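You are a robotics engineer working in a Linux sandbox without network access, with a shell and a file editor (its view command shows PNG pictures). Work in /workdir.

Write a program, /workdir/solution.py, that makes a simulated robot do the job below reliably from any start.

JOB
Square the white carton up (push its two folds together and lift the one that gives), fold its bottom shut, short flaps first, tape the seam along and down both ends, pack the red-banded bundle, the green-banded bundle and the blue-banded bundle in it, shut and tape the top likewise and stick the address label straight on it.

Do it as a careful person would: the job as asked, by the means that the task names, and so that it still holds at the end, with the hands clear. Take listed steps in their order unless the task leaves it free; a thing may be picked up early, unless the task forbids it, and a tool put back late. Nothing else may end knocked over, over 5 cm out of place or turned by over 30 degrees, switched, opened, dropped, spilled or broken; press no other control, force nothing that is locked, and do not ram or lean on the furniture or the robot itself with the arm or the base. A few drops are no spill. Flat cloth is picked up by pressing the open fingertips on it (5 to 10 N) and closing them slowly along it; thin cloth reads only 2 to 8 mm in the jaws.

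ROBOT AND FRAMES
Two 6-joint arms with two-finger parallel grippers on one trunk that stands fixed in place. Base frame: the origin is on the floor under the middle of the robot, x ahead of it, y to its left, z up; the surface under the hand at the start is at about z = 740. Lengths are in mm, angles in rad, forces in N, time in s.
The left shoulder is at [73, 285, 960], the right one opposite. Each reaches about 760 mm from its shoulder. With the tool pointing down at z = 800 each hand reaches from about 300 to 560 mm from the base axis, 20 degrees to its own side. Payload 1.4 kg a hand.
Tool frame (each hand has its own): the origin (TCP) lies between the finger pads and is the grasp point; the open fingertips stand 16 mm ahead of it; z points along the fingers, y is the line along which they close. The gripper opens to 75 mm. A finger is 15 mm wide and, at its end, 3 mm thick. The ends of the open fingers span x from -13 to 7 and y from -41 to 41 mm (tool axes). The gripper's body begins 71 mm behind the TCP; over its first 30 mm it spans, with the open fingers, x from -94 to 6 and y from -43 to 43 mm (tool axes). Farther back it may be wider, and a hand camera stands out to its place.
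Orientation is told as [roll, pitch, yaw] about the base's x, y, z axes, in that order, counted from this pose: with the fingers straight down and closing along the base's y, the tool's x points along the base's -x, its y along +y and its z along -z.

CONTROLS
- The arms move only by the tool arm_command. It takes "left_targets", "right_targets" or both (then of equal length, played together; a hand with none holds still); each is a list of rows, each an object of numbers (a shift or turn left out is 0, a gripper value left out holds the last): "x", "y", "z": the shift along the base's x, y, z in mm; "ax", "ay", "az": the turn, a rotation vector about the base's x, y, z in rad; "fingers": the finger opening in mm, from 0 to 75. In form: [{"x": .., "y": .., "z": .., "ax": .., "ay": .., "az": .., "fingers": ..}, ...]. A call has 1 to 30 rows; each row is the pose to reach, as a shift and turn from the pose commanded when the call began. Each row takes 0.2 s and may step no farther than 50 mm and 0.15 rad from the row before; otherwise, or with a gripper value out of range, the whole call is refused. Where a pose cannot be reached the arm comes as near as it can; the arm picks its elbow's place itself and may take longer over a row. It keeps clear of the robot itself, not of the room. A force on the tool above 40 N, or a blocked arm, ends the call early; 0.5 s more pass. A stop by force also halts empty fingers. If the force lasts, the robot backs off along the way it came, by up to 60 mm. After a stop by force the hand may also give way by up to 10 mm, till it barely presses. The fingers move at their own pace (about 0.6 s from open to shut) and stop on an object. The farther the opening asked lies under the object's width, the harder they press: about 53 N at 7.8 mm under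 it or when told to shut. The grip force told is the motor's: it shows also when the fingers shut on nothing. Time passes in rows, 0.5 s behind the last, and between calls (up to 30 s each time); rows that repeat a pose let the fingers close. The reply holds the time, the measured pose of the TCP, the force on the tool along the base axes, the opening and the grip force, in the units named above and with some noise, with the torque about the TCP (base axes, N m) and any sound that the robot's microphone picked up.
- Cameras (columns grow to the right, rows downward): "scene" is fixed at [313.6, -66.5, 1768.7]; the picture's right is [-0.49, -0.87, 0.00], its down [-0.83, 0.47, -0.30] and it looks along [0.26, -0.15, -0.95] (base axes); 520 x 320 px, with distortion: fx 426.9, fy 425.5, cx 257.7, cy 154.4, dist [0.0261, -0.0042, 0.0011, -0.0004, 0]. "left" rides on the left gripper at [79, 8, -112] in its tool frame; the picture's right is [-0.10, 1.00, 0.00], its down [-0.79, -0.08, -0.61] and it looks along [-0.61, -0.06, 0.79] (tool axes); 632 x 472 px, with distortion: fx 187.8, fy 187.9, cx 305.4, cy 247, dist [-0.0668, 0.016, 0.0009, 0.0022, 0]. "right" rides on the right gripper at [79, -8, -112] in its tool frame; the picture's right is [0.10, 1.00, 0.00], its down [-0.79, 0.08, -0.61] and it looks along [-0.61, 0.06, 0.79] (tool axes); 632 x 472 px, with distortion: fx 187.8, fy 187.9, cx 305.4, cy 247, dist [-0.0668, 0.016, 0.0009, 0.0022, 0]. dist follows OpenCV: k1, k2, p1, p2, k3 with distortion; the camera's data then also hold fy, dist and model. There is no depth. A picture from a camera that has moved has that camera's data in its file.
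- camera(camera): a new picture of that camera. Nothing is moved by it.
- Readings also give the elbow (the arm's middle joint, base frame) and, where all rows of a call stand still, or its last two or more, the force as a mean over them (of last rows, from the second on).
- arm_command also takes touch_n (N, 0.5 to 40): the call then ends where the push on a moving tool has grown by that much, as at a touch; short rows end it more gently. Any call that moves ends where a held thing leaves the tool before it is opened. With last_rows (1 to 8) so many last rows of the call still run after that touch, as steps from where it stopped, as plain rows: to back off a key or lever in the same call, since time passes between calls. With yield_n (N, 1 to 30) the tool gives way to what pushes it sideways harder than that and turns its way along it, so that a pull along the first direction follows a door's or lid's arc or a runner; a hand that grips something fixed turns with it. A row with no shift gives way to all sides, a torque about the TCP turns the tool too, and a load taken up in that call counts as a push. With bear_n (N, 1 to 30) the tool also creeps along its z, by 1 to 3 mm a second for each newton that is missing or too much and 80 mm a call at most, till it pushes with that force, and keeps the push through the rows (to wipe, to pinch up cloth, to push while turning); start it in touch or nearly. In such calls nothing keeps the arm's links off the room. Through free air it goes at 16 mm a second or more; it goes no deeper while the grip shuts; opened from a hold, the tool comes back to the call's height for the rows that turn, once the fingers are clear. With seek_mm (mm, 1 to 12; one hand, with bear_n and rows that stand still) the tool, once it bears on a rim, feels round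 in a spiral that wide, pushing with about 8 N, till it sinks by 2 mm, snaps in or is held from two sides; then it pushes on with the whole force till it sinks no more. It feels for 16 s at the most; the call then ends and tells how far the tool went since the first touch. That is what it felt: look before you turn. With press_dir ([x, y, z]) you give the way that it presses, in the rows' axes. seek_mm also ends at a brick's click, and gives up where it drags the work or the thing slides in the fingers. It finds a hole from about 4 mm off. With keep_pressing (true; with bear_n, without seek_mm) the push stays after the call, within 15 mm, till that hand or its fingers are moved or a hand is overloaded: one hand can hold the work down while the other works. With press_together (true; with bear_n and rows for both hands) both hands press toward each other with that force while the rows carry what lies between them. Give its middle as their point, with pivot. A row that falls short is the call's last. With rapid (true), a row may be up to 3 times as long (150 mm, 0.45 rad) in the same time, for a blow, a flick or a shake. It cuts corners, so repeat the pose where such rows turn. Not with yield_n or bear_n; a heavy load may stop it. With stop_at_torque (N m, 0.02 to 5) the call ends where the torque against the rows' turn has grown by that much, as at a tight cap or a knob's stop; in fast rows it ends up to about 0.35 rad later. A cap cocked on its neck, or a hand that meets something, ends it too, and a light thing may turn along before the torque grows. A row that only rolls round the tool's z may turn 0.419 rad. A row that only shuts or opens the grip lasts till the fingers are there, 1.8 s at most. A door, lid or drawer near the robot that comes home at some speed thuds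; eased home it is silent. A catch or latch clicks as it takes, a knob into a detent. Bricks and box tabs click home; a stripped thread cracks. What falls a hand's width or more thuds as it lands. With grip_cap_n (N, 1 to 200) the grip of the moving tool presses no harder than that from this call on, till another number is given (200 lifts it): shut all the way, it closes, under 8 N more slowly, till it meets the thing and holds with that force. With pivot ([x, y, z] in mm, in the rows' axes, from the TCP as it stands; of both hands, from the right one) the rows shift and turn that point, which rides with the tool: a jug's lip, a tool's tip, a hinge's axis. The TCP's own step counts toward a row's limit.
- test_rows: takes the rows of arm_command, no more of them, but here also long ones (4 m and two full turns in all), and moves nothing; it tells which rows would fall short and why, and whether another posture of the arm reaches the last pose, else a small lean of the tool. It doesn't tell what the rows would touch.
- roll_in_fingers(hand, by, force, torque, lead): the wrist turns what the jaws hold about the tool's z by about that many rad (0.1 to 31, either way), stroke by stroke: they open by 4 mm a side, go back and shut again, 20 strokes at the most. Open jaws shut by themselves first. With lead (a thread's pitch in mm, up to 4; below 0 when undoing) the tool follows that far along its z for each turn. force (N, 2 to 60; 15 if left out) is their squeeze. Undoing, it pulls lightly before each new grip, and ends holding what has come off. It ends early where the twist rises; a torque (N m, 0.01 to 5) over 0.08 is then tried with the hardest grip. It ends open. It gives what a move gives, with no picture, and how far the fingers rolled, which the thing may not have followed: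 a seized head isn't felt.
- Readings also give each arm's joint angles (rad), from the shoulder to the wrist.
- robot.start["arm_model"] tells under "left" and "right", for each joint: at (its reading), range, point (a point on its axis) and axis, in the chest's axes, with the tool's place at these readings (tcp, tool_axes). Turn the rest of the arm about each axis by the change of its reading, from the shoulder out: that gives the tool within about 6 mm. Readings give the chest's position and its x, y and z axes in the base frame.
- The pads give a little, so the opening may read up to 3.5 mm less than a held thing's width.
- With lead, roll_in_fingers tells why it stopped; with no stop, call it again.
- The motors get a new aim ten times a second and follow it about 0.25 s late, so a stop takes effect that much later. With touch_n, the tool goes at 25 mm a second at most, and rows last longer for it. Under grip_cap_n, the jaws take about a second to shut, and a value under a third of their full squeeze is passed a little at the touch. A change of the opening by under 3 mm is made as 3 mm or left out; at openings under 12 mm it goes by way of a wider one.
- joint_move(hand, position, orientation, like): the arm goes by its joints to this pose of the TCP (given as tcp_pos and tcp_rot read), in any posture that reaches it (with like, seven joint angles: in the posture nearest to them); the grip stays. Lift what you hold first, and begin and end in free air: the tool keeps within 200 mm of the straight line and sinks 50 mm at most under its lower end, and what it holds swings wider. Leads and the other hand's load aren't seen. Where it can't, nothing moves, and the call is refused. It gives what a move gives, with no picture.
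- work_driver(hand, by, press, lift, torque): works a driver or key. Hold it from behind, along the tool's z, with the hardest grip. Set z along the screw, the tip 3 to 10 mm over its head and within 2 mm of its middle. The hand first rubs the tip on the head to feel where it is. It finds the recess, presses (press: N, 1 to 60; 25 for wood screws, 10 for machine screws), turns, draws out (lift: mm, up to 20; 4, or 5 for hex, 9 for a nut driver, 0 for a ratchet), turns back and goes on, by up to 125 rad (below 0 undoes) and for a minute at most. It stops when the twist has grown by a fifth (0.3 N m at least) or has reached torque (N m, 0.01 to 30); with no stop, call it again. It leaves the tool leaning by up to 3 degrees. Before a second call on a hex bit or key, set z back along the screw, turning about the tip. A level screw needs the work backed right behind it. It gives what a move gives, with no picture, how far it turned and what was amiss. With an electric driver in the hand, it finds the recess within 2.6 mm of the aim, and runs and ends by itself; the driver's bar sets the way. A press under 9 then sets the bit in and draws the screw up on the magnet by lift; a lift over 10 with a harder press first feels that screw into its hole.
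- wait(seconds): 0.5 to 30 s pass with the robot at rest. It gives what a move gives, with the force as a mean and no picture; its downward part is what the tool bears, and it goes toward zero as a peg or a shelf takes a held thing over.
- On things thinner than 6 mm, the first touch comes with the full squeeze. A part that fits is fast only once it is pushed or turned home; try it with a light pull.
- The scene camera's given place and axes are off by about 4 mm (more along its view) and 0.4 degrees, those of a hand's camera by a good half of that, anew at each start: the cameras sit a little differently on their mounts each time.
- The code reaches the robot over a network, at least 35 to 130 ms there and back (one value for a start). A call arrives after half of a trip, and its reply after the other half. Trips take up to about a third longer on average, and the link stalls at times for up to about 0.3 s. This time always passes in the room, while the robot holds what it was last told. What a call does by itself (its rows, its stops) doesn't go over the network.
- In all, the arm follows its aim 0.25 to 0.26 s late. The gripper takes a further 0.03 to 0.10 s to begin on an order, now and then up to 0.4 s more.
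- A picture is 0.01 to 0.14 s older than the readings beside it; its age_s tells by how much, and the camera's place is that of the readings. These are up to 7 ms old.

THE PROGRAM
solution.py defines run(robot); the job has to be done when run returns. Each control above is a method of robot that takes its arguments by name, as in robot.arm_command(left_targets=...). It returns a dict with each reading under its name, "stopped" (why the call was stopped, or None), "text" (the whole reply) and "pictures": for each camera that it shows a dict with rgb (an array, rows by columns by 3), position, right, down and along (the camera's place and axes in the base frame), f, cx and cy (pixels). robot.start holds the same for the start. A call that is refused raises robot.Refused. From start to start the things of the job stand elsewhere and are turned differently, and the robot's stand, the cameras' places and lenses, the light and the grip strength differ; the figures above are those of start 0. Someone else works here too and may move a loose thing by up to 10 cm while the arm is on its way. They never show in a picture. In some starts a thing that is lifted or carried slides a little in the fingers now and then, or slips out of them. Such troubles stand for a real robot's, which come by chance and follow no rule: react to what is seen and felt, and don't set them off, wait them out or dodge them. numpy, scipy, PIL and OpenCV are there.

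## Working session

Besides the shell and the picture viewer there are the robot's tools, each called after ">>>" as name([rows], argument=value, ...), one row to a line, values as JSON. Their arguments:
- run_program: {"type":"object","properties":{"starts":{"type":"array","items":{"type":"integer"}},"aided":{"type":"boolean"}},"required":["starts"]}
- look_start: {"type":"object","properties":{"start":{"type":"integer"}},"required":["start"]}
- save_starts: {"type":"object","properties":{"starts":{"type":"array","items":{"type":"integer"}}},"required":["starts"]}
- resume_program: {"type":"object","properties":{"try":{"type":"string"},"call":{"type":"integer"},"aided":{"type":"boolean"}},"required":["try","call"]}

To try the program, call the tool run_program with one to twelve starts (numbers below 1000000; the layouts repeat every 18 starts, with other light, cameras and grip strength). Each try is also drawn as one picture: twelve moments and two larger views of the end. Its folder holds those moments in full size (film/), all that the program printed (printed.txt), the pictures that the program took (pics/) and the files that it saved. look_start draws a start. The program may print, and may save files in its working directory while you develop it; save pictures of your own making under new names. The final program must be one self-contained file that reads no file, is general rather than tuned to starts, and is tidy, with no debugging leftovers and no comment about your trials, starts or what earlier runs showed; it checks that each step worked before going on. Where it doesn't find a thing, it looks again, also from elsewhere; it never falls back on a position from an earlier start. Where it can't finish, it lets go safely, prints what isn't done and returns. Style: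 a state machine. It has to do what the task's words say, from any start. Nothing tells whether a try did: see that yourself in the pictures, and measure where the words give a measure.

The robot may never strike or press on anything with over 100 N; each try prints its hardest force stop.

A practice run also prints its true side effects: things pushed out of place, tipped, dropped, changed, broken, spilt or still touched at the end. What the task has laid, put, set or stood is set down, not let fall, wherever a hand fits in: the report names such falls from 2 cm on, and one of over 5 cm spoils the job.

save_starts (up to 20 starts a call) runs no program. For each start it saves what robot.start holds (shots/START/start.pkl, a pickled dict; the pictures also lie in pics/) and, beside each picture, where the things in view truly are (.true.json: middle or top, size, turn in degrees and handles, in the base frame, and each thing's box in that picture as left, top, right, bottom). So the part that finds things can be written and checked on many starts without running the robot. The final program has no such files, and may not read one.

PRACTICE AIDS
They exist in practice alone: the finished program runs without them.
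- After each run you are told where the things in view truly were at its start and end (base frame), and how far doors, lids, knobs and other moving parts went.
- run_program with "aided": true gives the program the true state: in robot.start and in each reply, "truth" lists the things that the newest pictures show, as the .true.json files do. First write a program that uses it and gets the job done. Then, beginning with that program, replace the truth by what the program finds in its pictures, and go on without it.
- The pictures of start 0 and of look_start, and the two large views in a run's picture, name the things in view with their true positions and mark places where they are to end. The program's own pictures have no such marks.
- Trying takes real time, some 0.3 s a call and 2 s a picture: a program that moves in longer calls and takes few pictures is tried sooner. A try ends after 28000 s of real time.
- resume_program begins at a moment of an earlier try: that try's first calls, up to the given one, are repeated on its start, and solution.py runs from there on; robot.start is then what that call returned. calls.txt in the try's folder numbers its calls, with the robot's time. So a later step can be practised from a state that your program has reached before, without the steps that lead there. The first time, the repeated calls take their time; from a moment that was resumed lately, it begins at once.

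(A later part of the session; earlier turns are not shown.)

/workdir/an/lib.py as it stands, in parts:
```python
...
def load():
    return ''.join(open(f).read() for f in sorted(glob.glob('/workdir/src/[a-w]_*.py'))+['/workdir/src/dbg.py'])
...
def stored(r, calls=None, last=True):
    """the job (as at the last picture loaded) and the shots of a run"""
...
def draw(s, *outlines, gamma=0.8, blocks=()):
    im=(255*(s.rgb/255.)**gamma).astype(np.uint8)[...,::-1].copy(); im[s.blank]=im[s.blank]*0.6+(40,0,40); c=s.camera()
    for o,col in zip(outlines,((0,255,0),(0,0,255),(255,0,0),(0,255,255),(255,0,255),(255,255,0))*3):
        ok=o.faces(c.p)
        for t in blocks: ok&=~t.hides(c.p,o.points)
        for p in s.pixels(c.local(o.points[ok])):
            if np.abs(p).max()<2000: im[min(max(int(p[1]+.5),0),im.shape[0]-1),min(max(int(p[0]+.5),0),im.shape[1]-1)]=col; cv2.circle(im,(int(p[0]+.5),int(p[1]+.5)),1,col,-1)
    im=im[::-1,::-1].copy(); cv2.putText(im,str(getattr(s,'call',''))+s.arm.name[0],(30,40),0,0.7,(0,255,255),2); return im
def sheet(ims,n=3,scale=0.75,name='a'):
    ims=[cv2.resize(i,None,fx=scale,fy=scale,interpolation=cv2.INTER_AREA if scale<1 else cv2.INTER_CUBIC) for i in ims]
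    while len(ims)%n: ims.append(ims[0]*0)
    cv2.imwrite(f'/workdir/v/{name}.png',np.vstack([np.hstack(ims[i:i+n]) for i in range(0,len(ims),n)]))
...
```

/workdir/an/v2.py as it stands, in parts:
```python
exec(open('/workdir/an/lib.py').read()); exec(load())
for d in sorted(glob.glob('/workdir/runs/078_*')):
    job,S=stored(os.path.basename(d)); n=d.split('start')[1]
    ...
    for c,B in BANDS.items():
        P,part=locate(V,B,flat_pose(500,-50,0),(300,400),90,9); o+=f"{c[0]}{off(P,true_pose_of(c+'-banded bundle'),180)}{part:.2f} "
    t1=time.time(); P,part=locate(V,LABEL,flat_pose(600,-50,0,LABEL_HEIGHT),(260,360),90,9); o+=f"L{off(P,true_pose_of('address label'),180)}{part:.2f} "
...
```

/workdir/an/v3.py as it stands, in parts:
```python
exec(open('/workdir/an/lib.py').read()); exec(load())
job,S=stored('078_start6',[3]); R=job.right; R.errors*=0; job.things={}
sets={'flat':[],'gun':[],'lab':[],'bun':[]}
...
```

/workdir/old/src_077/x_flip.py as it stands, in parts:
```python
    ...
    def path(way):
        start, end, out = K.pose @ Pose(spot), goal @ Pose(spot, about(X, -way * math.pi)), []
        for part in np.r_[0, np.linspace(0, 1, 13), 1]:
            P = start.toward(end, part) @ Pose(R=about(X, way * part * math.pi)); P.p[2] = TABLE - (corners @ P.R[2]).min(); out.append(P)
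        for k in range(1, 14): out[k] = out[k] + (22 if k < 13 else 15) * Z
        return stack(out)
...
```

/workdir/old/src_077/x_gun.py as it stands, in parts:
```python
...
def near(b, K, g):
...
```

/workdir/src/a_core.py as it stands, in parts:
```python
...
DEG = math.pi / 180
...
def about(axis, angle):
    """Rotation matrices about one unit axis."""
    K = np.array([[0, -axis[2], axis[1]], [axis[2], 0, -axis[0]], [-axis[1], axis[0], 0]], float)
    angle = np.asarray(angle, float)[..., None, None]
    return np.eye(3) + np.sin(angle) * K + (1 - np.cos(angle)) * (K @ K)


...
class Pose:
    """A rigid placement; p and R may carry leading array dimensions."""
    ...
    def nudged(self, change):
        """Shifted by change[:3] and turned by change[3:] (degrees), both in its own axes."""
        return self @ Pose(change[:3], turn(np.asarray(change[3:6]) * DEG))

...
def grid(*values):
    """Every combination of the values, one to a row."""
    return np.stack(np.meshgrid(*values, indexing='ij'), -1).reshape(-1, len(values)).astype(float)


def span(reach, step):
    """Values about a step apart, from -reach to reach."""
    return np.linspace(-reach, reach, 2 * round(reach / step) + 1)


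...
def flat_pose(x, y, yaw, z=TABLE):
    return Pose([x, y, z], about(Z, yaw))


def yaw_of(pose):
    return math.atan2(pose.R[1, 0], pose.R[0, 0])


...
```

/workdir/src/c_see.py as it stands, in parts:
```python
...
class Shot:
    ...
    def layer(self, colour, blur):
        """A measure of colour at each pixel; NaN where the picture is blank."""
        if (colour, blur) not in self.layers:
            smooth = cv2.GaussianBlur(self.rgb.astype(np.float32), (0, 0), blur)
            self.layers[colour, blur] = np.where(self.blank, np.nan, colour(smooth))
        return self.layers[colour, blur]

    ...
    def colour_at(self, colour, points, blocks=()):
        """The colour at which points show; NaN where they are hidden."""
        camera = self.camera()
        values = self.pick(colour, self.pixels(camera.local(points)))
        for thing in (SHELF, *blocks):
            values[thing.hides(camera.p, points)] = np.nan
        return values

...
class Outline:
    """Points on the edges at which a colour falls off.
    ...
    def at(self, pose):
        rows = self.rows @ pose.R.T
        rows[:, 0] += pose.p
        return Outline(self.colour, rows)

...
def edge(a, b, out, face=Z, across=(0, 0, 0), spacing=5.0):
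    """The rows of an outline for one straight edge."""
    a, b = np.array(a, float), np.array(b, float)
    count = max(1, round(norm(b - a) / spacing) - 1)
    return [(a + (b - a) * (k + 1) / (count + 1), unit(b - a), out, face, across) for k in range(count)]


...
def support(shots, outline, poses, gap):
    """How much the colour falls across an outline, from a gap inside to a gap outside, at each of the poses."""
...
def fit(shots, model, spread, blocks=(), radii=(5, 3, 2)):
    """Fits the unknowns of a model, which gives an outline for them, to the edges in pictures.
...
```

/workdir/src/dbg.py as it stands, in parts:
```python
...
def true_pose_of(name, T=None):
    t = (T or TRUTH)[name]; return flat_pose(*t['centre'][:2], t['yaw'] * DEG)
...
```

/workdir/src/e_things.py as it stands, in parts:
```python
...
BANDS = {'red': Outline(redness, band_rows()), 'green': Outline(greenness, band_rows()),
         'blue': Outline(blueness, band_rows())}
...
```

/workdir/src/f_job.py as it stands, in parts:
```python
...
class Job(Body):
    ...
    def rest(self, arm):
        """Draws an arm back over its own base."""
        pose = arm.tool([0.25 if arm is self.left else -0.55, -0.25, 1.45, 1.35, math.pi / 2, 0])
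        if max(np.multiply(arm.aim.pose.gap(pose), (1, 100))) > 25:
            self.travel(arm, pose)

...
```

```bash
cd /workdir && cat > an/v4.py <<'E'
exec(open('/workdir/an/lib.py').read()); exec(load())
SIDE_EDGE = Outline(warmth, edge((0, -250, 0), (0, 350, 0), -X, spacing=10))
def find_table(shots, near):
    changes = grid(np.arange(-420, -30, 6), [0], span(60, 1.5))
    poses = flat_pose(*near[:2], 0) @ Pose(R=about(Z, -135 * DEG + changes[:, 2] * DEG)) @ Pose(changes * [1, 0, 0])
    side = poses[(support(shots, SIDE_EDGE, poses, 7) + support(shots, SIDE_EDGE, poses, 40)).argmax()]
    x, _, part = fit(shots, lambda x: SIDE_EDGE.at(side.nudged([x[0], 0, 0, 0, 0, x[1]])), (8, 2))
    side = side.nudged([x[0], 0, 0, 0, 0, x[1]])
    depths = np.arange(-450, -20, 3.0)
    points = side.at(grid(depths, np.arange(20, 900, 10), [0])[:, [1, 0, 2]])
    total, count = 0, 0
    for shot in shots:
        white, warm = (shot.colour_at(colour, points).reshape(len(depths), -1, 8) for colour in (whiteness, warmth))
        steps = [np.abs((v[4:] - v[:-4]).mean(-1)) for v in (np.log(white + 0.1), warm)]
        wood = ((warm[4:] > 0.3) & (white[:-4] < 1.25 * np.nanmedian(white[warm > 0.3]) + 0.6)).all(-1) & np.isfinite(steps[0])
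        total, count = total + np.where(wood, np.minimum(steps[0] + steps[1], 0.2), 0).sum(-1), count + wood.sum(-1)
    score = total / (count + 15)
    return side @ Pose([0, depths[2 + score.argmax()], 0]), part, score
import warnings; warnings.simplefilter('ignore'); ims=[]
for d in sorted(glob.glob('/workdir/runs/078_*')):
    job,S=stored(os.path.basename(d)); n=d.split('start')[1]
    if len(S)<12: continue
    t0=time.time(); near=np.mean([true_pose_of(c+'-banded bundle').p for c in BANDS],0); T,part,sc=find_table(S,near); k=sc.argmax(); rest=np.delete(sc,range(max(k-5,0),min(k+6,len(sc))))
    print(n,np.round(T.p),round(yaw_of(T)/DEG,1),round(part,2),sc.max().round(3),rest.max().round(3),round(time.time()-t0,1))
    o=Outline(warmth,edge((0,0,0),(0,600,0),-X,spacing=12)+edge((0,0,0),(900,0,0),-Y,spacing=12)).at(T); ims.append(draw(S[0],o)[190:500,130:480])
sheet(ims,5,0.85)
E
python3 an/v4.py 2>&1 | tail -12
```

```text
0 [753.  19. 740.] 172.2 0.25 0.05 0.046 1.3
11 [582. 297. 740.] -136.2 0.57 0.111 0.089 1.2
13 [493. 172. 740.] -134.3 0.49 0.138 0.096 1.2
15 [509. 164. 740.] -136.1 0.34 0.119 0.089 1.1
16 [641. -73. 740.] 163.1 0.09 0.048 0.042 1.3
3 [502. 162. 740.] -135.6 0.62 0.101 0.08 1.3
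5 [656. 130. 740.] 164.6 0.13 0.05 0.049 1.2
6 [608.  57. 740.] 169.7 0.1 0.051 0.035 1.3
7 [672. 145. 740.] 178.3 0.15 0.054 0.049 1.2
```

```bash
cd /workdir && cat > an/v5.py <<'E'
exec(open('/workdir/an/lib.py').read()); exec(load())
SIDE_EDGE = Outline(warmth, edge((0, -250, 0), (0, 350, 0), -X, spacing=10))
for d in sorted(glob.glob('/workdir/runs/078_*'))[:9]:
    job,S=stored(os.path.basename(d)); n=d.split('start')[1]
    if len(S)<12: continue
    near=np.mean([true_pose_of(c+'-banded bundle').p for c in BANDS],0); changes = grid(np.arange(-420, -30, 6), [0], span(60, 1.5))
    poses = flat_pose(*near[:2], 0) @ Pose(R=about(Z, -135 * DEG + changes[:, 2] * DEG)) @ Pose(changes * [1, 0, 0]); o=n
    for gap in (7,15,40):
        sc=support(S,SIDE_EDGE,poses,gap); k=sc.argmax(); z=np.abs(changes[:,2])<2; j=np.where(z,sc,-9).argmax(); o+=f' | {changes[k,[0,2]]} {sc[k]:.0f} vs {changes[j,0]} {sc[j]:.0f}'
    print(o)
job,S=stored('078_start6'); im=[]
for s in (S[0],S[6]): w=np.nan_to_num(s.layer(warmth,1)); im.append(np.repeat(np.clip(100+w*150,0,255).astype(np.uint8)[::-1,::-1,None],3,2))
sheet(im,2,0.7)
E
python3 an/v5.py 2>&1 | tail -12
```

```text
0 | [-144.   -55.5] 60 vs -168.0 39 | [-144.   -52.5] 97 vs -174.0 52 | [-162.   -55.5] 126 vs -174.0 69
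11 | [-132.    -1.5] 65 vs -132.0 65 | [-132.    -1.5] 94 vs -132.0 94 | [-174.  -60.] 106 vs -132.0 89
13 | [-186.     1.5] 76 vs -186.0 76 | [-186.     1.5] 103 vs -186.0 103 | [-180.    -1.5] 119 vs -180.0 119
15 | [-192.    0.] 56 vs -192.0 56 | [-192.    0.] 80 vs -192.0 80 | [-192.    0.] 94 vs -192.0 94
16 | [-192.    -1.5] 49 vs -192.0 49 | [-192.    -1.5] 71 vs -192.0 71 | [-162.  -60.] 113 vs -186.0 82
3 | [-162.    0.] 56 vs -162.0 56 | [-162.    0.] 72 vs -162.0 72 | [-156.  -51.] 87 vs -168.0 68
5 | [-186.   -3.] 47 vs -180.0 47 | [-108.  -60.] 85 vs -180.0 71 | [-108.  -60.] 133 vs -174.0 88
```

```bash
cd /workdir && ls && ls src old old/x old/e an && wc -l src/*.py && cat src/a_core.py
```

```text
__pycache__
an
crop.py
dev
dry.py
film.py
go.sh
kin0.py
lg.py
mk.py
mk.sh
old
p2.sh
p3.sh
pics
pr.sh
runs
shots
show.py
solution.py
src
start0
v
an:
blk.py
bund.py
cal1.pkl
cal1.py
cal2.py
cal3.py
fr.py
fr2.py
g1.py
g2.py
g3.py
ga.py
lay.py
lg.py
lib.py
maps.py
maps2.py
mast.py
near.py
p1.py
p2.py
p3.py
p4.py
pk.py
probe.py
probe2.py
probe3.py
t1.py
t2.py
t3.py
t4.py
t5.py
t6.py
thr.py
tri.py
v1.py
v2.py
v3.py
v4.py
v5.py
work.py
work2.py

old:
e
src_077
x

old/e:
e10.py
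e11.py
e12.py
e13.py
e14.py
e15.py
e16.py
e17.py
e18.py
e19.py
e20.py
e21.py
e22.py
e23.py
e24.py
e25.py
e26.py
e27.py
e28.py
e29.py
e30.py
e31.py
e32.py
e33.py
e34.py
e35.py
e36.py
e37.py
e38.py
e39.py
e40.py
e41.py
e42.py
e43.py
e44.py
e45.py
e46.py
e47.py
e48.py
e49.py
e50.py
e51.py
e52.py
e53.py
e54.py
e55.py
e56.py
e57.py
e58.py
e59.py
e60.py
e7.py
e8.py
e9.py
off.py

old/x:
x_flip.py
x_fold.py
x_gun.py
x_iron.py
x_label.py
x_lib.py
x_pack.py
x_pinch.py
x_shut.py

src:
a_core.py
b_body.py
c_see.py
d_carton.py
dbg.py
e1.py
e_things.py
f_job.py
g_survey.py
  301 src/a_core.py
  278 src/b_body.py
  250 src/c_see.py
   53 src/d_carton.py
   94 src/dbg.py
   10 src/e1.py
   54 src/e_things.py
   53 src/f_job.py
   46 src/g_survey.py
 1139 total
import math

import cv2
import numpy as np
from scipy.ndimage import map_coordinates
from scipy.spatial.transform import Rotation

X, Y, Z = np.eye(3)
TABLE = 740.0
DEG = math.pi / 180


class Failed(Exception):
    """A step could not be done."""


# ---------------------------------------------------------------- geometry

def norm(v):
    return np.linalg.norm(v, axis=-1)


def unit(v):
    v = np.asarray(v, float)
    return v / norm(v)[..., None]


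def turn(v):
    """Rotation matrix of a rotation vector (or of an array of them)."""
    return Rotation.from_rotvec(np.asarray(v, float)).as_matrix()


def turn_of(R):
    return Rotation.from_matrix(R).as_rotvec()


def about(axis, angle):
    """Rotation matrices about one unit axis."""
    K = np.array([[0, -axis[2], axis[1]], [axis[2], 0, -axis[0]], [-axis[1], axis[0], 0]], float)
    angle = np.asarray(angle, float)[..., None, None]
    return np.eye(3) + np.sin(angle) * K + (1 - np.cos(angle)) * (K @ K)


def wrap(angle):
    return (angle + math.pi) % (2 * math.pi) - math.pi


def axes(z, x=None, y=None):
    """Rotation matrix with this z axis and, as nearly as can be, this x or y axis."""
    z = unit(z)
    if x is None:
        x = np.cross(y, z)
    x = unit(x - z * np.dot(x, z))
    return np.column_stack([x, np.cross(z, x), z])


class Pose:
    """A rigid placement; p and R may carry leading array dimensions."""

    def __init__(self, p=(0, 0, 0), R=np.eye(3)):
        self.p, self.R = np.array(p, float), np.array(R, float)

    def __matmul__(self, other):
        return Pose(self.p + (self.R @ other.p[..., None])[..., 0], self.R @ other.R)

    def __add__(self, shift):
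        return Pose(self.p + shift, self.R)

    def __getitem__(self, index):
        return Pose(self.p[index], self.R[index])

    def inverse(self):
        back = np.swapaxes(self.R, -1, -2)
        return Pose(-(back @ self.p[..., None])[..., 0], back)

    def at(self, points):
        """Points of this frame in the outer frame."""
        points = np.asarray(points, float)
        if points.ndim == 1:
            return self.R @ points + self.p
        return points @ np.swapaxes(self.R, -1, -2) + self.p[..., None, :]

    def local(self, points):
        return (np.asarray(points, float) - self.p) @ self.R

    def nudged(self, change):
        """Shifted by change[:3] and turned by change[3:] (degrees), both in its own axes."""
        return self @ Pose(change[:3], turn(np.asarray(change[3:6]) * DEG))

    def toward(self, other, part):
        return Pose(self.p + part * (other.p - self.p), turn(part * turn_of(other.R @ self.R.T)) @ self.R)

    def gap(self, other):
        return norm(other.p - self.p), norm(turn_of(other.R @ self.R.T))


def stack(poses):
    return Pose([pose.p for pose in poses], [pose.R for pose in poses])


def grid(*values):
    """Every combination of the values, one to a row."""
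    return np.stack(np.meshgrid(*values, indexing='ij'), -1).reshape(-1, len(values)).astype(float)


def span(reach, step):
    """Values about a step apart, from -reach to reach."""
    return np.linspace(-reach, reach, 2 * round(reach / step) + 1)


def slid(pose, change):
    """A pose shifted along the base's x and y and turned about the upright (degrees); or an array of such."""
    change = np.asarray(change, float)
    return Pose(pose.p + change[..., :3] * [1, 1, 0], about(Z, change[..., 2] * DEG) @ pose.R)


def flat_pose(x, y, yaw, z=TABLE):
    return Pose([x, y, z], about(Z, yaw))


def yaw_of(pose):
    return math.atan2(pose.R[1, 0], pose.R[0, 0])


class Block:
    """An oriented box that the arms keep clear of."""

    def __init__(self, pose, size):
        self.pose, self.half = pose, np.asarray(size, float) / 2

    def distance(self, points):
        d = np.abs(self.pose.local(points)) - self.half
        return norm(np.maximum(d, 0)) + np.minimum(d.max(-1), 0)

    def hides(self, eye, points):
        """Which of the points lie behind the block, seen from the eye."""
        origin, way = self.pose.local(eye), (points - eye) @ self.pose.R + 1e-9
        a, b = (-self.half - origin) / way, (self.half - origin) / way
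        enter, leave = np.minimum(a, b).max(-1), np.maximum(a, b).min(-1)
        return (enter < leave) & (leave > 0) & (enter < 1 - 5 / norm(way))


def block(pose, low, high):
    low, high = np.array(low, float), np.array(high, float)
    return Block(pose @ Pose((low + high) / 2), high - low)


def solve(residual, x, prior, scale, rounds=5):
    """Robust least squares; prior holds each unknown's spread about zero. Gives them and their doubt."""
    x, prior = np.array(x, float), np.asarray(prior, float)
    for k in range(rounds):
        r = residual(x)
        if k % 3 == 0:
            J = np.array([(residual(x + 0.01 * e) - r) / 0.01 for e in np.eye(len(x))]).T
        width = scale * max(1.0, 2.0 ** (rounds - 3 - k))
        weight = 1 / (width ** 2 + r ** 2)
        H = J.T @ (J * weight[:, None]) + np.diag(prior ** -2.0)
        x -= np.linalg.solve(H, J.T @ (weight * r) + x / prior ** 2)
    return x, np.sqrt(np.diag(np.linalg.inv(H)))


# ---------------------------------------------------------------- arm model

LOW = np.array([-2.583, -1.536, 0.035, -1.536, 0.035, -2.059])
HIGH = np.array([3.019, 2.059, 3.054, 1.536, 3.107, 2.059])
STIFFNESS = np.array([80, 80, 80, 10, 10, 10.0])               # N m per rad, of the joint servos
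FLEX = np.array([0.08, 0.08, 0.03, 0.35, 0.35, 0.35]) * DEG    # rad per N m, unseen by the encoders
PLAY = np.array([0, 0, 0, 0.13, 0.13, 0]) * DEG
UPPER_ARM, FOREARM, ELBOW_BEND = 264.0, math.hypot(245, 60), math.atan2(60, 245)
WRIST_TO_TOOL = np.array([44.0, 0, 166.3])
TIP = np.array([0, 0, 16.0])
READ_UPRIGHT = np.diag([-1.0, 1.0, -1.0])


def hand_balls(opening):
    """The gripper and its camera as balls (x, y, z, radius) in the tool frame."""
    balls = []
    for side in (1, -1):
        for z, xs, r in ((14, (-6, 4), 2), (5, (-13, -4, 4), 3), (-7, (-22, -9, 3), 4.5), (-21, (-32, -15, 1), 7),
                         (-37, (-46, -24, -2), 10), (-58, (-80, -55, -30, -5), 14)):
            balls += [(x, side * (opening / 2 + r), z, r) for x in xs]
        balls += [(x, side * 26, -86, 19) for x in (-77, -44, -11)]
    balls += [(x, 0, -86, 19) for x in (-77, -11)] + [(-44, 0, z, 35) for z in (-120, -155, -190)]
    balls += [(10, 0, -125, 14), (40, 0, -125, 14), (82, -9, -120, 24), (82, 9, -120, 24)]
    return np.array(balls, float)


class Arm:
    """One arm: its kinematics, what was last read from it, and how far these readings are off."""

    def __init__(self, name):
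        self.name, self.side = name, 1 if name == 'left' else -1
        self.base = np.array([60.0, 300.0 * self.side, 960.0])
        self.tool_axes = np.array([[1.0, 0, 0], [0, 0, -self.side], [0, self.side, 0]])
        self.errors = np.zeros(15)      # joint zeros (deg), base shift (mm), camera mount (mm, deg)
        self.load = np.zeros((0, 4))    # what the hand holds, as balls in the tool frame
        self.weight = (0.0, TIP)        # its weight, and where in the tool frame that acts
        self.fingers = 75.0
        self.trim = np.zeros(6)
        self.q = self.read = self.sent = self.aim = self.force = self.opening = self.squeeze = self.mount = None

    def chain(self, q):
        """Tool pose, joint places and joint axes for joint angles (or an array of them)."""
        q = np.asarray(q, float)
        R0 = about(Z, -self.side * q[..., 0])
        R1, R2, R3 = (R0 @ about(Y, q[..., 1:k].sum(-1)) for k in (2, 3, 4))
        R4 = R3 @ about(-self.side * X, q[..., 4])
        R = R4 @ about(Y, q[..., 5]) @ self.tool_axes
        shoulder = self.base + 20 * R0[..., 0]
        elbow = shoulder + UPPER_ARM * R1[..., 2]
        wrist = elbow + R2 @ np.array([-60.0, 0, 245])
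        cross = wrist + 74 * R3[..., 2]
        places = np.stack([shoulder - 20 * R0[..., 0], shoulder, elbow, wrist, cross, cross], -2)
        ways = np.stack([-self.side * R0[..., 2], R0[..., 1], R0[..., 1], R0[..., 1],
                         -self.side * R3[..., 0], R4[..., 1]], -2)
        return Pose(cross + R @ WRIST_TO_TOOL, R), places, ways

    def tool(self, q):
        return self.chain(q)[0]

    @staticmethod
    def outreach(q):
        """How far the wrist's crossing lies in front of the arm's first axis; 0 for an elbow near straight."""
        upper, fore = q[..., 1], q[..., 1] + q[..., 2] - ELBOW_BEND
        out = 20 + UPPER_ARM * np.sin(upper) + FOREARM * np.sin(fore) + 74 * np.sin(q[..., 1:4].sum(-1))
        return out * (fore - upper > 0.2)

    def joints(self, pose):
        """Joint angles for a tool pose (or an array of them), and their least room to a limit."""
        d = pose.p - pose.R @ WRIST_TO_TOOL - self.base
        heading = np.arctan2(d[..., 1], d[..., 0])
        R = about(Z, -heading) @ pose.R
        q4 = np.arccos(np.clip(-self.side * R[..., 1, 2], -1, 1))
        pitch = np.arctan2(R[..., 0, 2], R[..., 2, 2])
        roll = about(-self.side * X, -q4) @ about(Y, -pitch) @ R @ self.tool_axes.T
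        out = np.hypot(d[..., 0], d[..., 1]) - 20 - 74 * np.sin(pitch)
        up = d[..., 2] - 74 * np.cos(pitch)
        c = (out ** 2 + up ** 2 - UPPER_ARM ** 2 - FOREARM ** 2) / (2 * UPPER_ARM * FOREARM)
        bend = np.arccos(np.clip(c, -1, 1))
        q1 = np.arctan2(out, up) - np.arctan2(FOREARM * np.sin(bend), UPPER_ARM + FOREARM * np.cos(bend))
        q2 = bend + ELBOW_BEND
        q = np.stack([-self.side * heading, q1, q2, wrap(pitch - q1 - q2), q4,
                      np.arctan2(roll[..., 0, 2], roll[..., 0, 0])], -1)
        room = np.minimum(np.minimum(q - LOW, HIGH - q).min(-1), bend - 0.25 - 3 * np.maximum(c - 1, 0))
        return q, room

    def torques(self, q, force, point, moment=(0, 0, 0)):
        """Joint torques (N m) that a force at a point of the tool and a moment (N mm) give."""
        tool, places, ways = self.chain(q)
        return (ways * (np.cross(tool.at(point) - places, force) + moment)).sum(-1) / 1000

    def sag(self, q, outside=0.0):
        """How far the links bend beyond the encoders, under their weight and outside torques."""
        tool, places, ways = self.chain(q)
        masses = ((1.24, (places[1] + places[2]) / 2), (0.85, (places[2] + places[3]) / 2),
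                  (0.46, 0.3 * places[3] + 0.7 * places[4]), (0.35, tool.at([-44, 0, -160])),
                  (0.6, tool.at([-35, 0, -90])))
        torque = np.zeros(6) + outside
        for k, (mass, centre) in enumerate(masses):
            torque[:k + 2] += (ways * np.cross(centre - places, -9.81e-3 * mass * Z)).sum(-1)[:k + 2]
        return FLEX * torque + PLAY * np.tanh(torque / 0.05)

    def order(self, q, torque=0.0):
        """The joint command that holds the arm at q, carries its load and exerts these torques."""
        torque = torque + self.torques(q, self.weight[0] * Z, self.weight[1])
        return q - self.sag(q, -torque) + torque / STIFFNESS + self.trim

    def row(self, pose, fingers):
        """A row of arm_command that leads to a pose."""
        values = np.r_[pose.p - self.sent.p, turn_of(pose.R @ self.sent.R.T)]
        row = dict(zip(('x', 'y', 'z', 'ax', 'ay', 'az'), map(float, values)))
        if fingers is not None:
            row['fingers'] = self.fingers = float(fingers)
        return row

    def bent(self):
        """The joints as read, with the bending that the present load gives."""
        strain = self.q - self.joints(self.sent)[0]
        strain -= np.clip(strain, -0.7 * DEG, 0.7 * DEG)
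        return self.q + self.sag(self.q, strain * STIFFNESS)

    def true_pose(self, bent=None, errors=None):
        bent = self.bent() if bent is None else bent
        errors = self.errors if errors is None else errors
        return self.tool(bent + errors[:6] * DEG) + errors[6:9]

    def reach(self, pose):
        """The readings at which the tool truly stands at this pose, and their room to the limits."""
        q, room = self.joints(pose + -self.errors[6:9])
        q = q - self.errors[:6] * DEG
        return q, np.minimum(room, np.minimum(q - LOW, HIGH - q).min(-1))

    def balls(self, q, opening=None, load=None):
        """Centres and radii of balls that fill the arm and its load, for readings q."""
        tool, places, _ = self.chain(np.asarray(q) + self.errors[:6] * DEG)
        hand = np.vstack([hand_balls(self.fingers if opening is None else opening),
                          self.load if load is None else load])
        links = [places[..., a, :] * (1 - t) + places[..., a + 1, :] * t
                 for a, t in ((1, 0.45), (1, 0.7), (1, 1), (2, 0.25), (2, 0.5), (2, 0.75), (2, 1), (3, 0.6))]
        centres = np.concatenate([np.stack(links, -2), tool.at(hand[:, :3])], -2) + self.errors[6:9]
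        return centres, np.r_[42, 42, 52, 48, 44, 40, 42, 40, hand[:, 3]]
```

```bash
cd /workdir && cat src/b_body.py
```

```text
# ---------------------------------------------------------------- moving

SHELF_TOP = 856.0
SHELF = block(Pose(), (-130, -390, 835), (145, 390, SHELF_TOP))
TRUNK = block(Pose(), (-130, -390, 835), (145, 390, 900))       # what the robot keeps its links out of
MAST = block(Pose(), (-125, -45, 900), (-35, 45, 1800))
ROW_MM, ROW_RAD = 46.0, 0.135
NEAR_TIP = np.clip(20 + 0.3 * hand_balls(0)[:, 2], 0, None)     # room that the fingers need not keep at work


def all_turns(directions=200, rolls=12):
    """Orientations spread evenly over all that there are."""
    k = np.arange(directions) + 0.5
    up, around = 1 - 2 * k / directions, k * math.pi * (3 - math.sqrt(5))
    ring = np.sqrt(1 - up ** 2)
    frames = np.array([axes(z, x=X) for z in np.column_stack([ring * np.cos(around), ring * np.sin(around), up])])
    return (frames[:, None] @ about(Z, np.arange(rolls) * 2 * math.pi / rolls)).reshape(-1, 3, 3)


TURNS = all_turns()


def padded(radii):
    """The radii of an arm's balls with the room that the robot keeps between its arms' links."""
    return radii + np.where(radii >= 35, 24, np.where(radii >= 19, 14, 4))


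class Step:
    """Where the tool is to be, the force that it is to exert at a point of it, and the opening."""

    def __init__(self, pose, push=None, fingers=None, point=TIP, moment=(0, 0, 0)):
        self.pose, self.push, self.fingers, self.point, self.moment = pose, push, fingers, point, moment


class Body:
    """Both arms, moved in terms of where the tools truly are."""

    def __init__(self, robot):
        self.robot = robot
        self.left, self.right = Arm('left'), Arm('right')
        self.arms = (self.left, self.right)
        self.things = {}
        self.random = np.random.default_rng(1)
        self.note(robot.start)
        for arm in self.arms:
            arm.fingers = min(arm.opening, 75.0)
            self.rebase(arm)

    def other(self, arm):
        return self.right if arm is self.left else self.left

    def note(self, reply):
        for arm in self.arms:
            if arm.name + '_tcp_pos' in reply:
                R = Rotation.from_euler('xyz', reply[arm.name + '_tcp_rot']).as_matrix() @ READ_UPRIGHT
                arm.read = Pose(reply[arm.name + '_tcp_pos'], R)
                arm.q = arm.joints(arm.read)[0]
                arm.force = np.array(reply[arm.name + '_contact_force'], float)
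                arm.opening, arm.squeeze = reply[arm.name + '_opening'], reply[arm.name + '_grasp_force']
        return reply

    def rebase(self, arm):
        """Takes the pose as read for the commanded one, as the robot does after a stop."""
        arm.sent, arm.trim = arm.read, np.zeros(6)
        arm.aim = Step(arm.true_pose())

    def command(self, arm, step):
        """The joint command that brings about a step."""
        q, room = arm.reach(step.pose)
        if room < -0.03:
            raise Failed(f'the {arm.name} arm cannot reach {np.round(step.pose.p)}')
        return arm.order(q, 0.0 if step.push is None else arm.torques(q, step.push, step.point, step.moment))

    def play(self, paths, **options):
        """Sends rows of (joint command, opening), 30 to a call. Gives the reason of a stop, or None."""
        rows = {arm: [(arm.sent, None)] for arm in paths}
        for k in range(max(map(len, paths.values()))):
            aims = {arm: path[min(k, len(path) - 1)] for arm, path in paths.items()}
            legs = {arm: (rows[arm][-1][0], arm.tool(np.clip(q, LOW, HIGH))) for arm, (q, _) in aims.items()}
            count = max(1, math.ceil(max(np.max(np.divide(a.gap(b), (49, 0.147))) for a, b in legs.values())))
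            for arm, (a, b) in legs.items():
                rows[arm] += [(a.toward(b, (n + 1) / count), aims[arm][1]) for n in range(count)]
        for first in range(1, len(rows[arm]), 30):
            targets = {}
            for arm, own in rows.items():
                targets[arm.name + '_targets'] = [arm.row(*aim) for aim in own[first:first + 30]]
                arm.sent = own[first:first + 30][-1][0]
            reply = self.note(self.robot.arm_command(**targets, **options))
            stopped = reply['stopped'] or next((key for key in reply if 'out of reach' in key), None)
            if stopped:
                for arm in paths:
                    self.rebase(arm)
                return stopped
        return None

    def follow(self, steps, speed=120.0, **options):
        """Takes one or both tools along straight lines through their steps, in time with each other."""
        paths = {arm: [] for arm in steps}
        before = {arm: (arm.aim.pose, arm.joints(arm.sent)[0]) for arm in steps}
        for k in range(max(map(len, steps.values()))):
            legs, count = {}, 1
            for arm, own in steps.items():
                step = own[min(k, len(own) - 1)]
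                (start, q0), q1 = before[arm], self.command(arm, step)
                legs[arm] = (start, step, q0 - arm.reach(start)[0], q1 - arm.reach(step.pose)[0])
                for mm, rad in (start.gap(step.pose), arm.tool(q0).gap(arm.tool(q1))):
                    count = max(count, math.ceil(max(mm, 200 * rad) / min(0.2 * speed, 40)),
                                math.ceil(rad / 0.12))
                before[arm] = (step.pose, q1)
            for arm, (start, step, extra0, extra1) in legs.items():
                for part in np.arange(1, count + 1) / count:
                    q = arm.reach(start.toward(step.pose, part))[0]
                    paths[arm].append((q + extra0 + part * (extra1 - extra0), step.fingers))
        for arm, own in steps.items():
            arm.aim = own[-1]
        return self.play(paths, **options)

    def move(self, arm, pose, fingers=None, push=None, point=TIP, speed=120.0, **options):
        return self.follow({arm: [Step(pose, push, fingers, point)]}, speed, **options)

    def shift(self, arm, by, **options):
        return self.move(arm, arm.aim.pose + by, **options)

    def grip(self, arm, fingers, **options):
        """Opens or shuts the fingers where they are, and gives the opening reached."""
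        self.play({arm: [(arm.joints(arm.sent)[0], fingers)] * 2}, **options)
        return arm.opening

    def settle(self, arm, within=0.8, tries=3):
        """Works off what joint friction leaves between the aim and the tool, in free air."""
        for _ in range(tries):
            now = arm.true_pose()
            if norm(now.at(TIP) - arm.aim.pose.at(TIP)) < within:
                break
            arm.trim = np.clip(arm.trim + arm.reach(arm.aim.pose)[0] - arm.reach(now)[0], -0.04, 0.04)
            self.follow({arm: [arm.aim]})

    # ------------------------------------------------------------ finding a way

    def clearance(self, arm, q, opening=None, load=None, ignore=(), other_q=None, touching=False):
        """The least distance of the arm at readings q from the table, the things and the other arm."""
        centres, radii = arm.balls(q, opening, load)
        if touching:
            radii[8:8 + len(NEAR_TIP)] -= NEAR_TIP
        least = (centres[..., 2] - radii).min(-1) - TABLE
        for name, thing in self.things.items():
            if not name.startswith(tuple(ignore)):
                least = np.minimum(least, (thing.distance(centres) - radii).min(-1))
        outer = np.arange(len(radii)) > 2
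        for part, which, room in ((SHELF, outer, radii), (MAST, outer, padded(radii) - 8),
                                  (TRUNK, outer & (radii >= 19), radii + 12)):
            least = np.minimum(least, (part.distance(centres[..., which, :]) - room[which]).min(-1))
        if 'arm' not in ignore:
            other = self.other(arm)
            places = [other.q, other.joints(other.sent)[0]] if other_q is None else other_q
            spots, sizes = other.balls(np.reshape(places, (-1, 6)))
            spots, sizes = spots.reshape(-1, 3), np.tile(padded(sizes), len(spots))
            d = (centres ** 2).sum(-1)[..., None] + (spots ** 2).sum(-1) - 2 * centres @ spots.T
            least = np.minimum(least, (np.sqrt(np.maximum(d, 0)) - sizes - padded(radii)[:, None]).min((-1, -2)))
        own = norm(centres[..., 8:, None, :] - centres[..., None, :5, :]) - radii[8:, None] - (70, 70, 52, 28, 24)
        shoulder = norm(centres[..., 8:, :] - arm.base) - radii[8:] - 75
        return np.minimum(least, np.minimum(own.min((-1, -2)), shoulder.min(-1)))

    def rate(self, arm, poses, **options):
        """Scores an array of poses by their room to the joint limits and to things; below 0 is unfit."""
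        q, room = arm.reach(poses)
        score = np.minimum(room / 0.15, 1)
        fit = room > 0
        if fit.any():
            parts = np.array_split(q[fit], fit.sum() // 300 + 1)
            free = np.concatenate([self.clearance(arm, part, **options) for part in parts])
            score[fit] = np.minimum(score[fit], free / 20)
        return score

    def fitness(self, arm, spot, turns=TURNS, point=TIP, **options):
        """Scores the orientations in which a point of the tool could be at a spot."""
        return self.rate(arm, Pose(spot - turns @ point, turns), touching=True, **options)

    @staticmethod
    def sequence(scores, turns=TURNS, stiff=0.5):
        """The orientations, one for each array of scores, that score best and differ least."""
        fit = [np.flatnonzero(score > max(score.max() - 0.6, -0.5)) for score in scores]
        if not all(map(len, fit)):
            raise Failed('no posture fits')
        cost, came = (1 - scores[0][fit[0]]) ** 2, []
        for score, before, now in zip(scores[1:], fit, fit[1:]):
            apart = (3 - turns[now].reshape(-1, 9) @ turns[before].reshape(-1, 9).T)    # about the angle squared
            total = cost + stiff * apart * (1 + 4 * apart)
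            came.append(total.argmin(1))
            cost = total.min(1) + (1 - score[now]) ** 2
        path = [int(cost.argmin())]
        for back in came[::-1]:
            path.append(back[path[-1]])
        chosen = [among[k] for among, k in zip(fit, path[::-1])]
        return turns[chosen], min(score[k] for score, k in zip(scores, chosen))

    def way(self, arm, goal, margin, ignore, barred):
        """Corners of a free path in joint space from the arm's aim to the goal, shunning barred postures."""
        start = arm.reach(arm.aim.pose)[0]
        ends = np.array([start, goal])
        at_ends = np.minimum(self.clearance(arm, ends, ignore=ignore) - 1, margin)
        lever = np.array([550, 550, 420, 260, 190, 120])
        least_out = min(arm.outreach(ends).min() - 20, 110)

        def free(a, b):
            q = np.linspace(a, b, int(np.abs(b - a) @ lever / 14) + 2)
            away = norm((q[:, None] - ends) * lever)
            need = np.minimum(margin, (at_ends + 0.12 * away).min(-1))
            if any((norm((q - one) * lever) < np.minimum(away.min(-1), 110)).any() for one in barred):
                return False
            return (arm.outreach(q) >= least_out).all() and all(
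                (self.clearance(arm, q[k::4], ignore=ignore) >= need[k::4]).all() for k in range(min(4, len(q))))

        if free(start, goal):
            return [start, goal]
        trees = [[(start, None)], [(goal, None)]]
        for k in range(1500):
            spread = 0.25 + k / 500
            target = np.clip(start + self.random.random() * (goal - start) + self.random.normal(0, spread, 6),
                             LOW + 0.05, HIGH - 0.05)
            target[0] = np.clip(target[0], ends[:, 0].min() - 0.5, ends[:, 0].max() + 0.5)
            joined = []
            for tree in (trees if k % 2 else trees[::-1]):
                near = int(norm((np.array([node[0] for node in tree]) - target) * lever).argmin())
                if not joined:
                    target = tree[near][0] + (target - tree[near][0]) * min(
                        1.0, 160 / norm((target - tree[near][0]) * lever))
                if not free(tree[near][0], target):
                    break
                tree.append((target, near))
                joined.append(tree)
            if len(joined) == 2:
                halves = []
                for tree in trees:
                    index, half = len(tree) - 1, []
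                    while index is not None:
                        half.append(tree[index][0])
                        index = tree[index][1]
                    halves.append(half)
                path = halves[0][::-1] + halves[1][1:]
                for _ in range(40):
                    i, j = sorted(self.random.integers(0, len(path) - 1, 2))
                    a, b = (path[n] + self.random.random() * (path[n + 1] - path[n]) for n in (i, j))
                    if i < j and free(a, b):
                        path[i + 1:j + 1] = [a, b]
                return path
        raise Failed(f'no free way for the {arm.name} arm')

    def travel(self, arm, pose, fingers=None, margin=18.0, ignore=(), pace=1.0):
        """Goes to a pose through free air, around whatever is known to be in the way."""
        goal, room = arm.reach(pose)
        if room < -0.01:
            raise Failed(f'the {arm.name} arm cannot reach {np.round(pose.p)}')
        barred = []
        for _ in range(3):
            corners = self.way(arm, goal, margin + 12 * len(barred), ignore, barred)
            dense = np.vstack([np.linspace(a, b, int(np.abs(b - a).max() / 0.004) + 2)
                               for a, b in zip(corners, corners[1:])])
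            if not self.run_along(arm, dense, fingers, pace):
                arm.aim = Step(pose)
                return
            barred.append(arm.q)
            reached = int(norm(dense - arm.q).argmin())
            self.run_along(arm, dense[max(reached - 45, 0):reached + 1][::-1], None, pace)
        raise Failed(f'the {arm.name} arm is stopped on its way')

    def run_along(self, arm, dense, fingers, pace):
        """Plays a densely given path in joint space, easing in and out."""
        tools = arm.tool(np.vstack([dense[:1], dense]))
        angles = norm(turn_of(tools.R[1:] @ np.swapaxes(tools.R[:-1], -1, -2)))
        rows = np.cumsum(np.maximum(norm(np.diff(tools.p, axis=0)) / ROW_MM, angles / ROW_RAD)) / pace
        marks = np.linspace(0, rows[-1], math.ceil(rows[-1]) + 1)
        marks = np.r_[marks[min(1, len(marks) - 1)] / 2, marks[1:-1], max(rows[-1] - 0.2, 0), rows[-1]]
        arm.trim, arm.aim = np.zeros(6), Step(arm.true_pose(dense[-1]))
        path = [dense[min(np.searchsorted(rows, mark), len(dense) - 1)] for mark in np.sort(marks)]
        return self.play({arm: [(arm.order(q), fingers) for q in path]})
```

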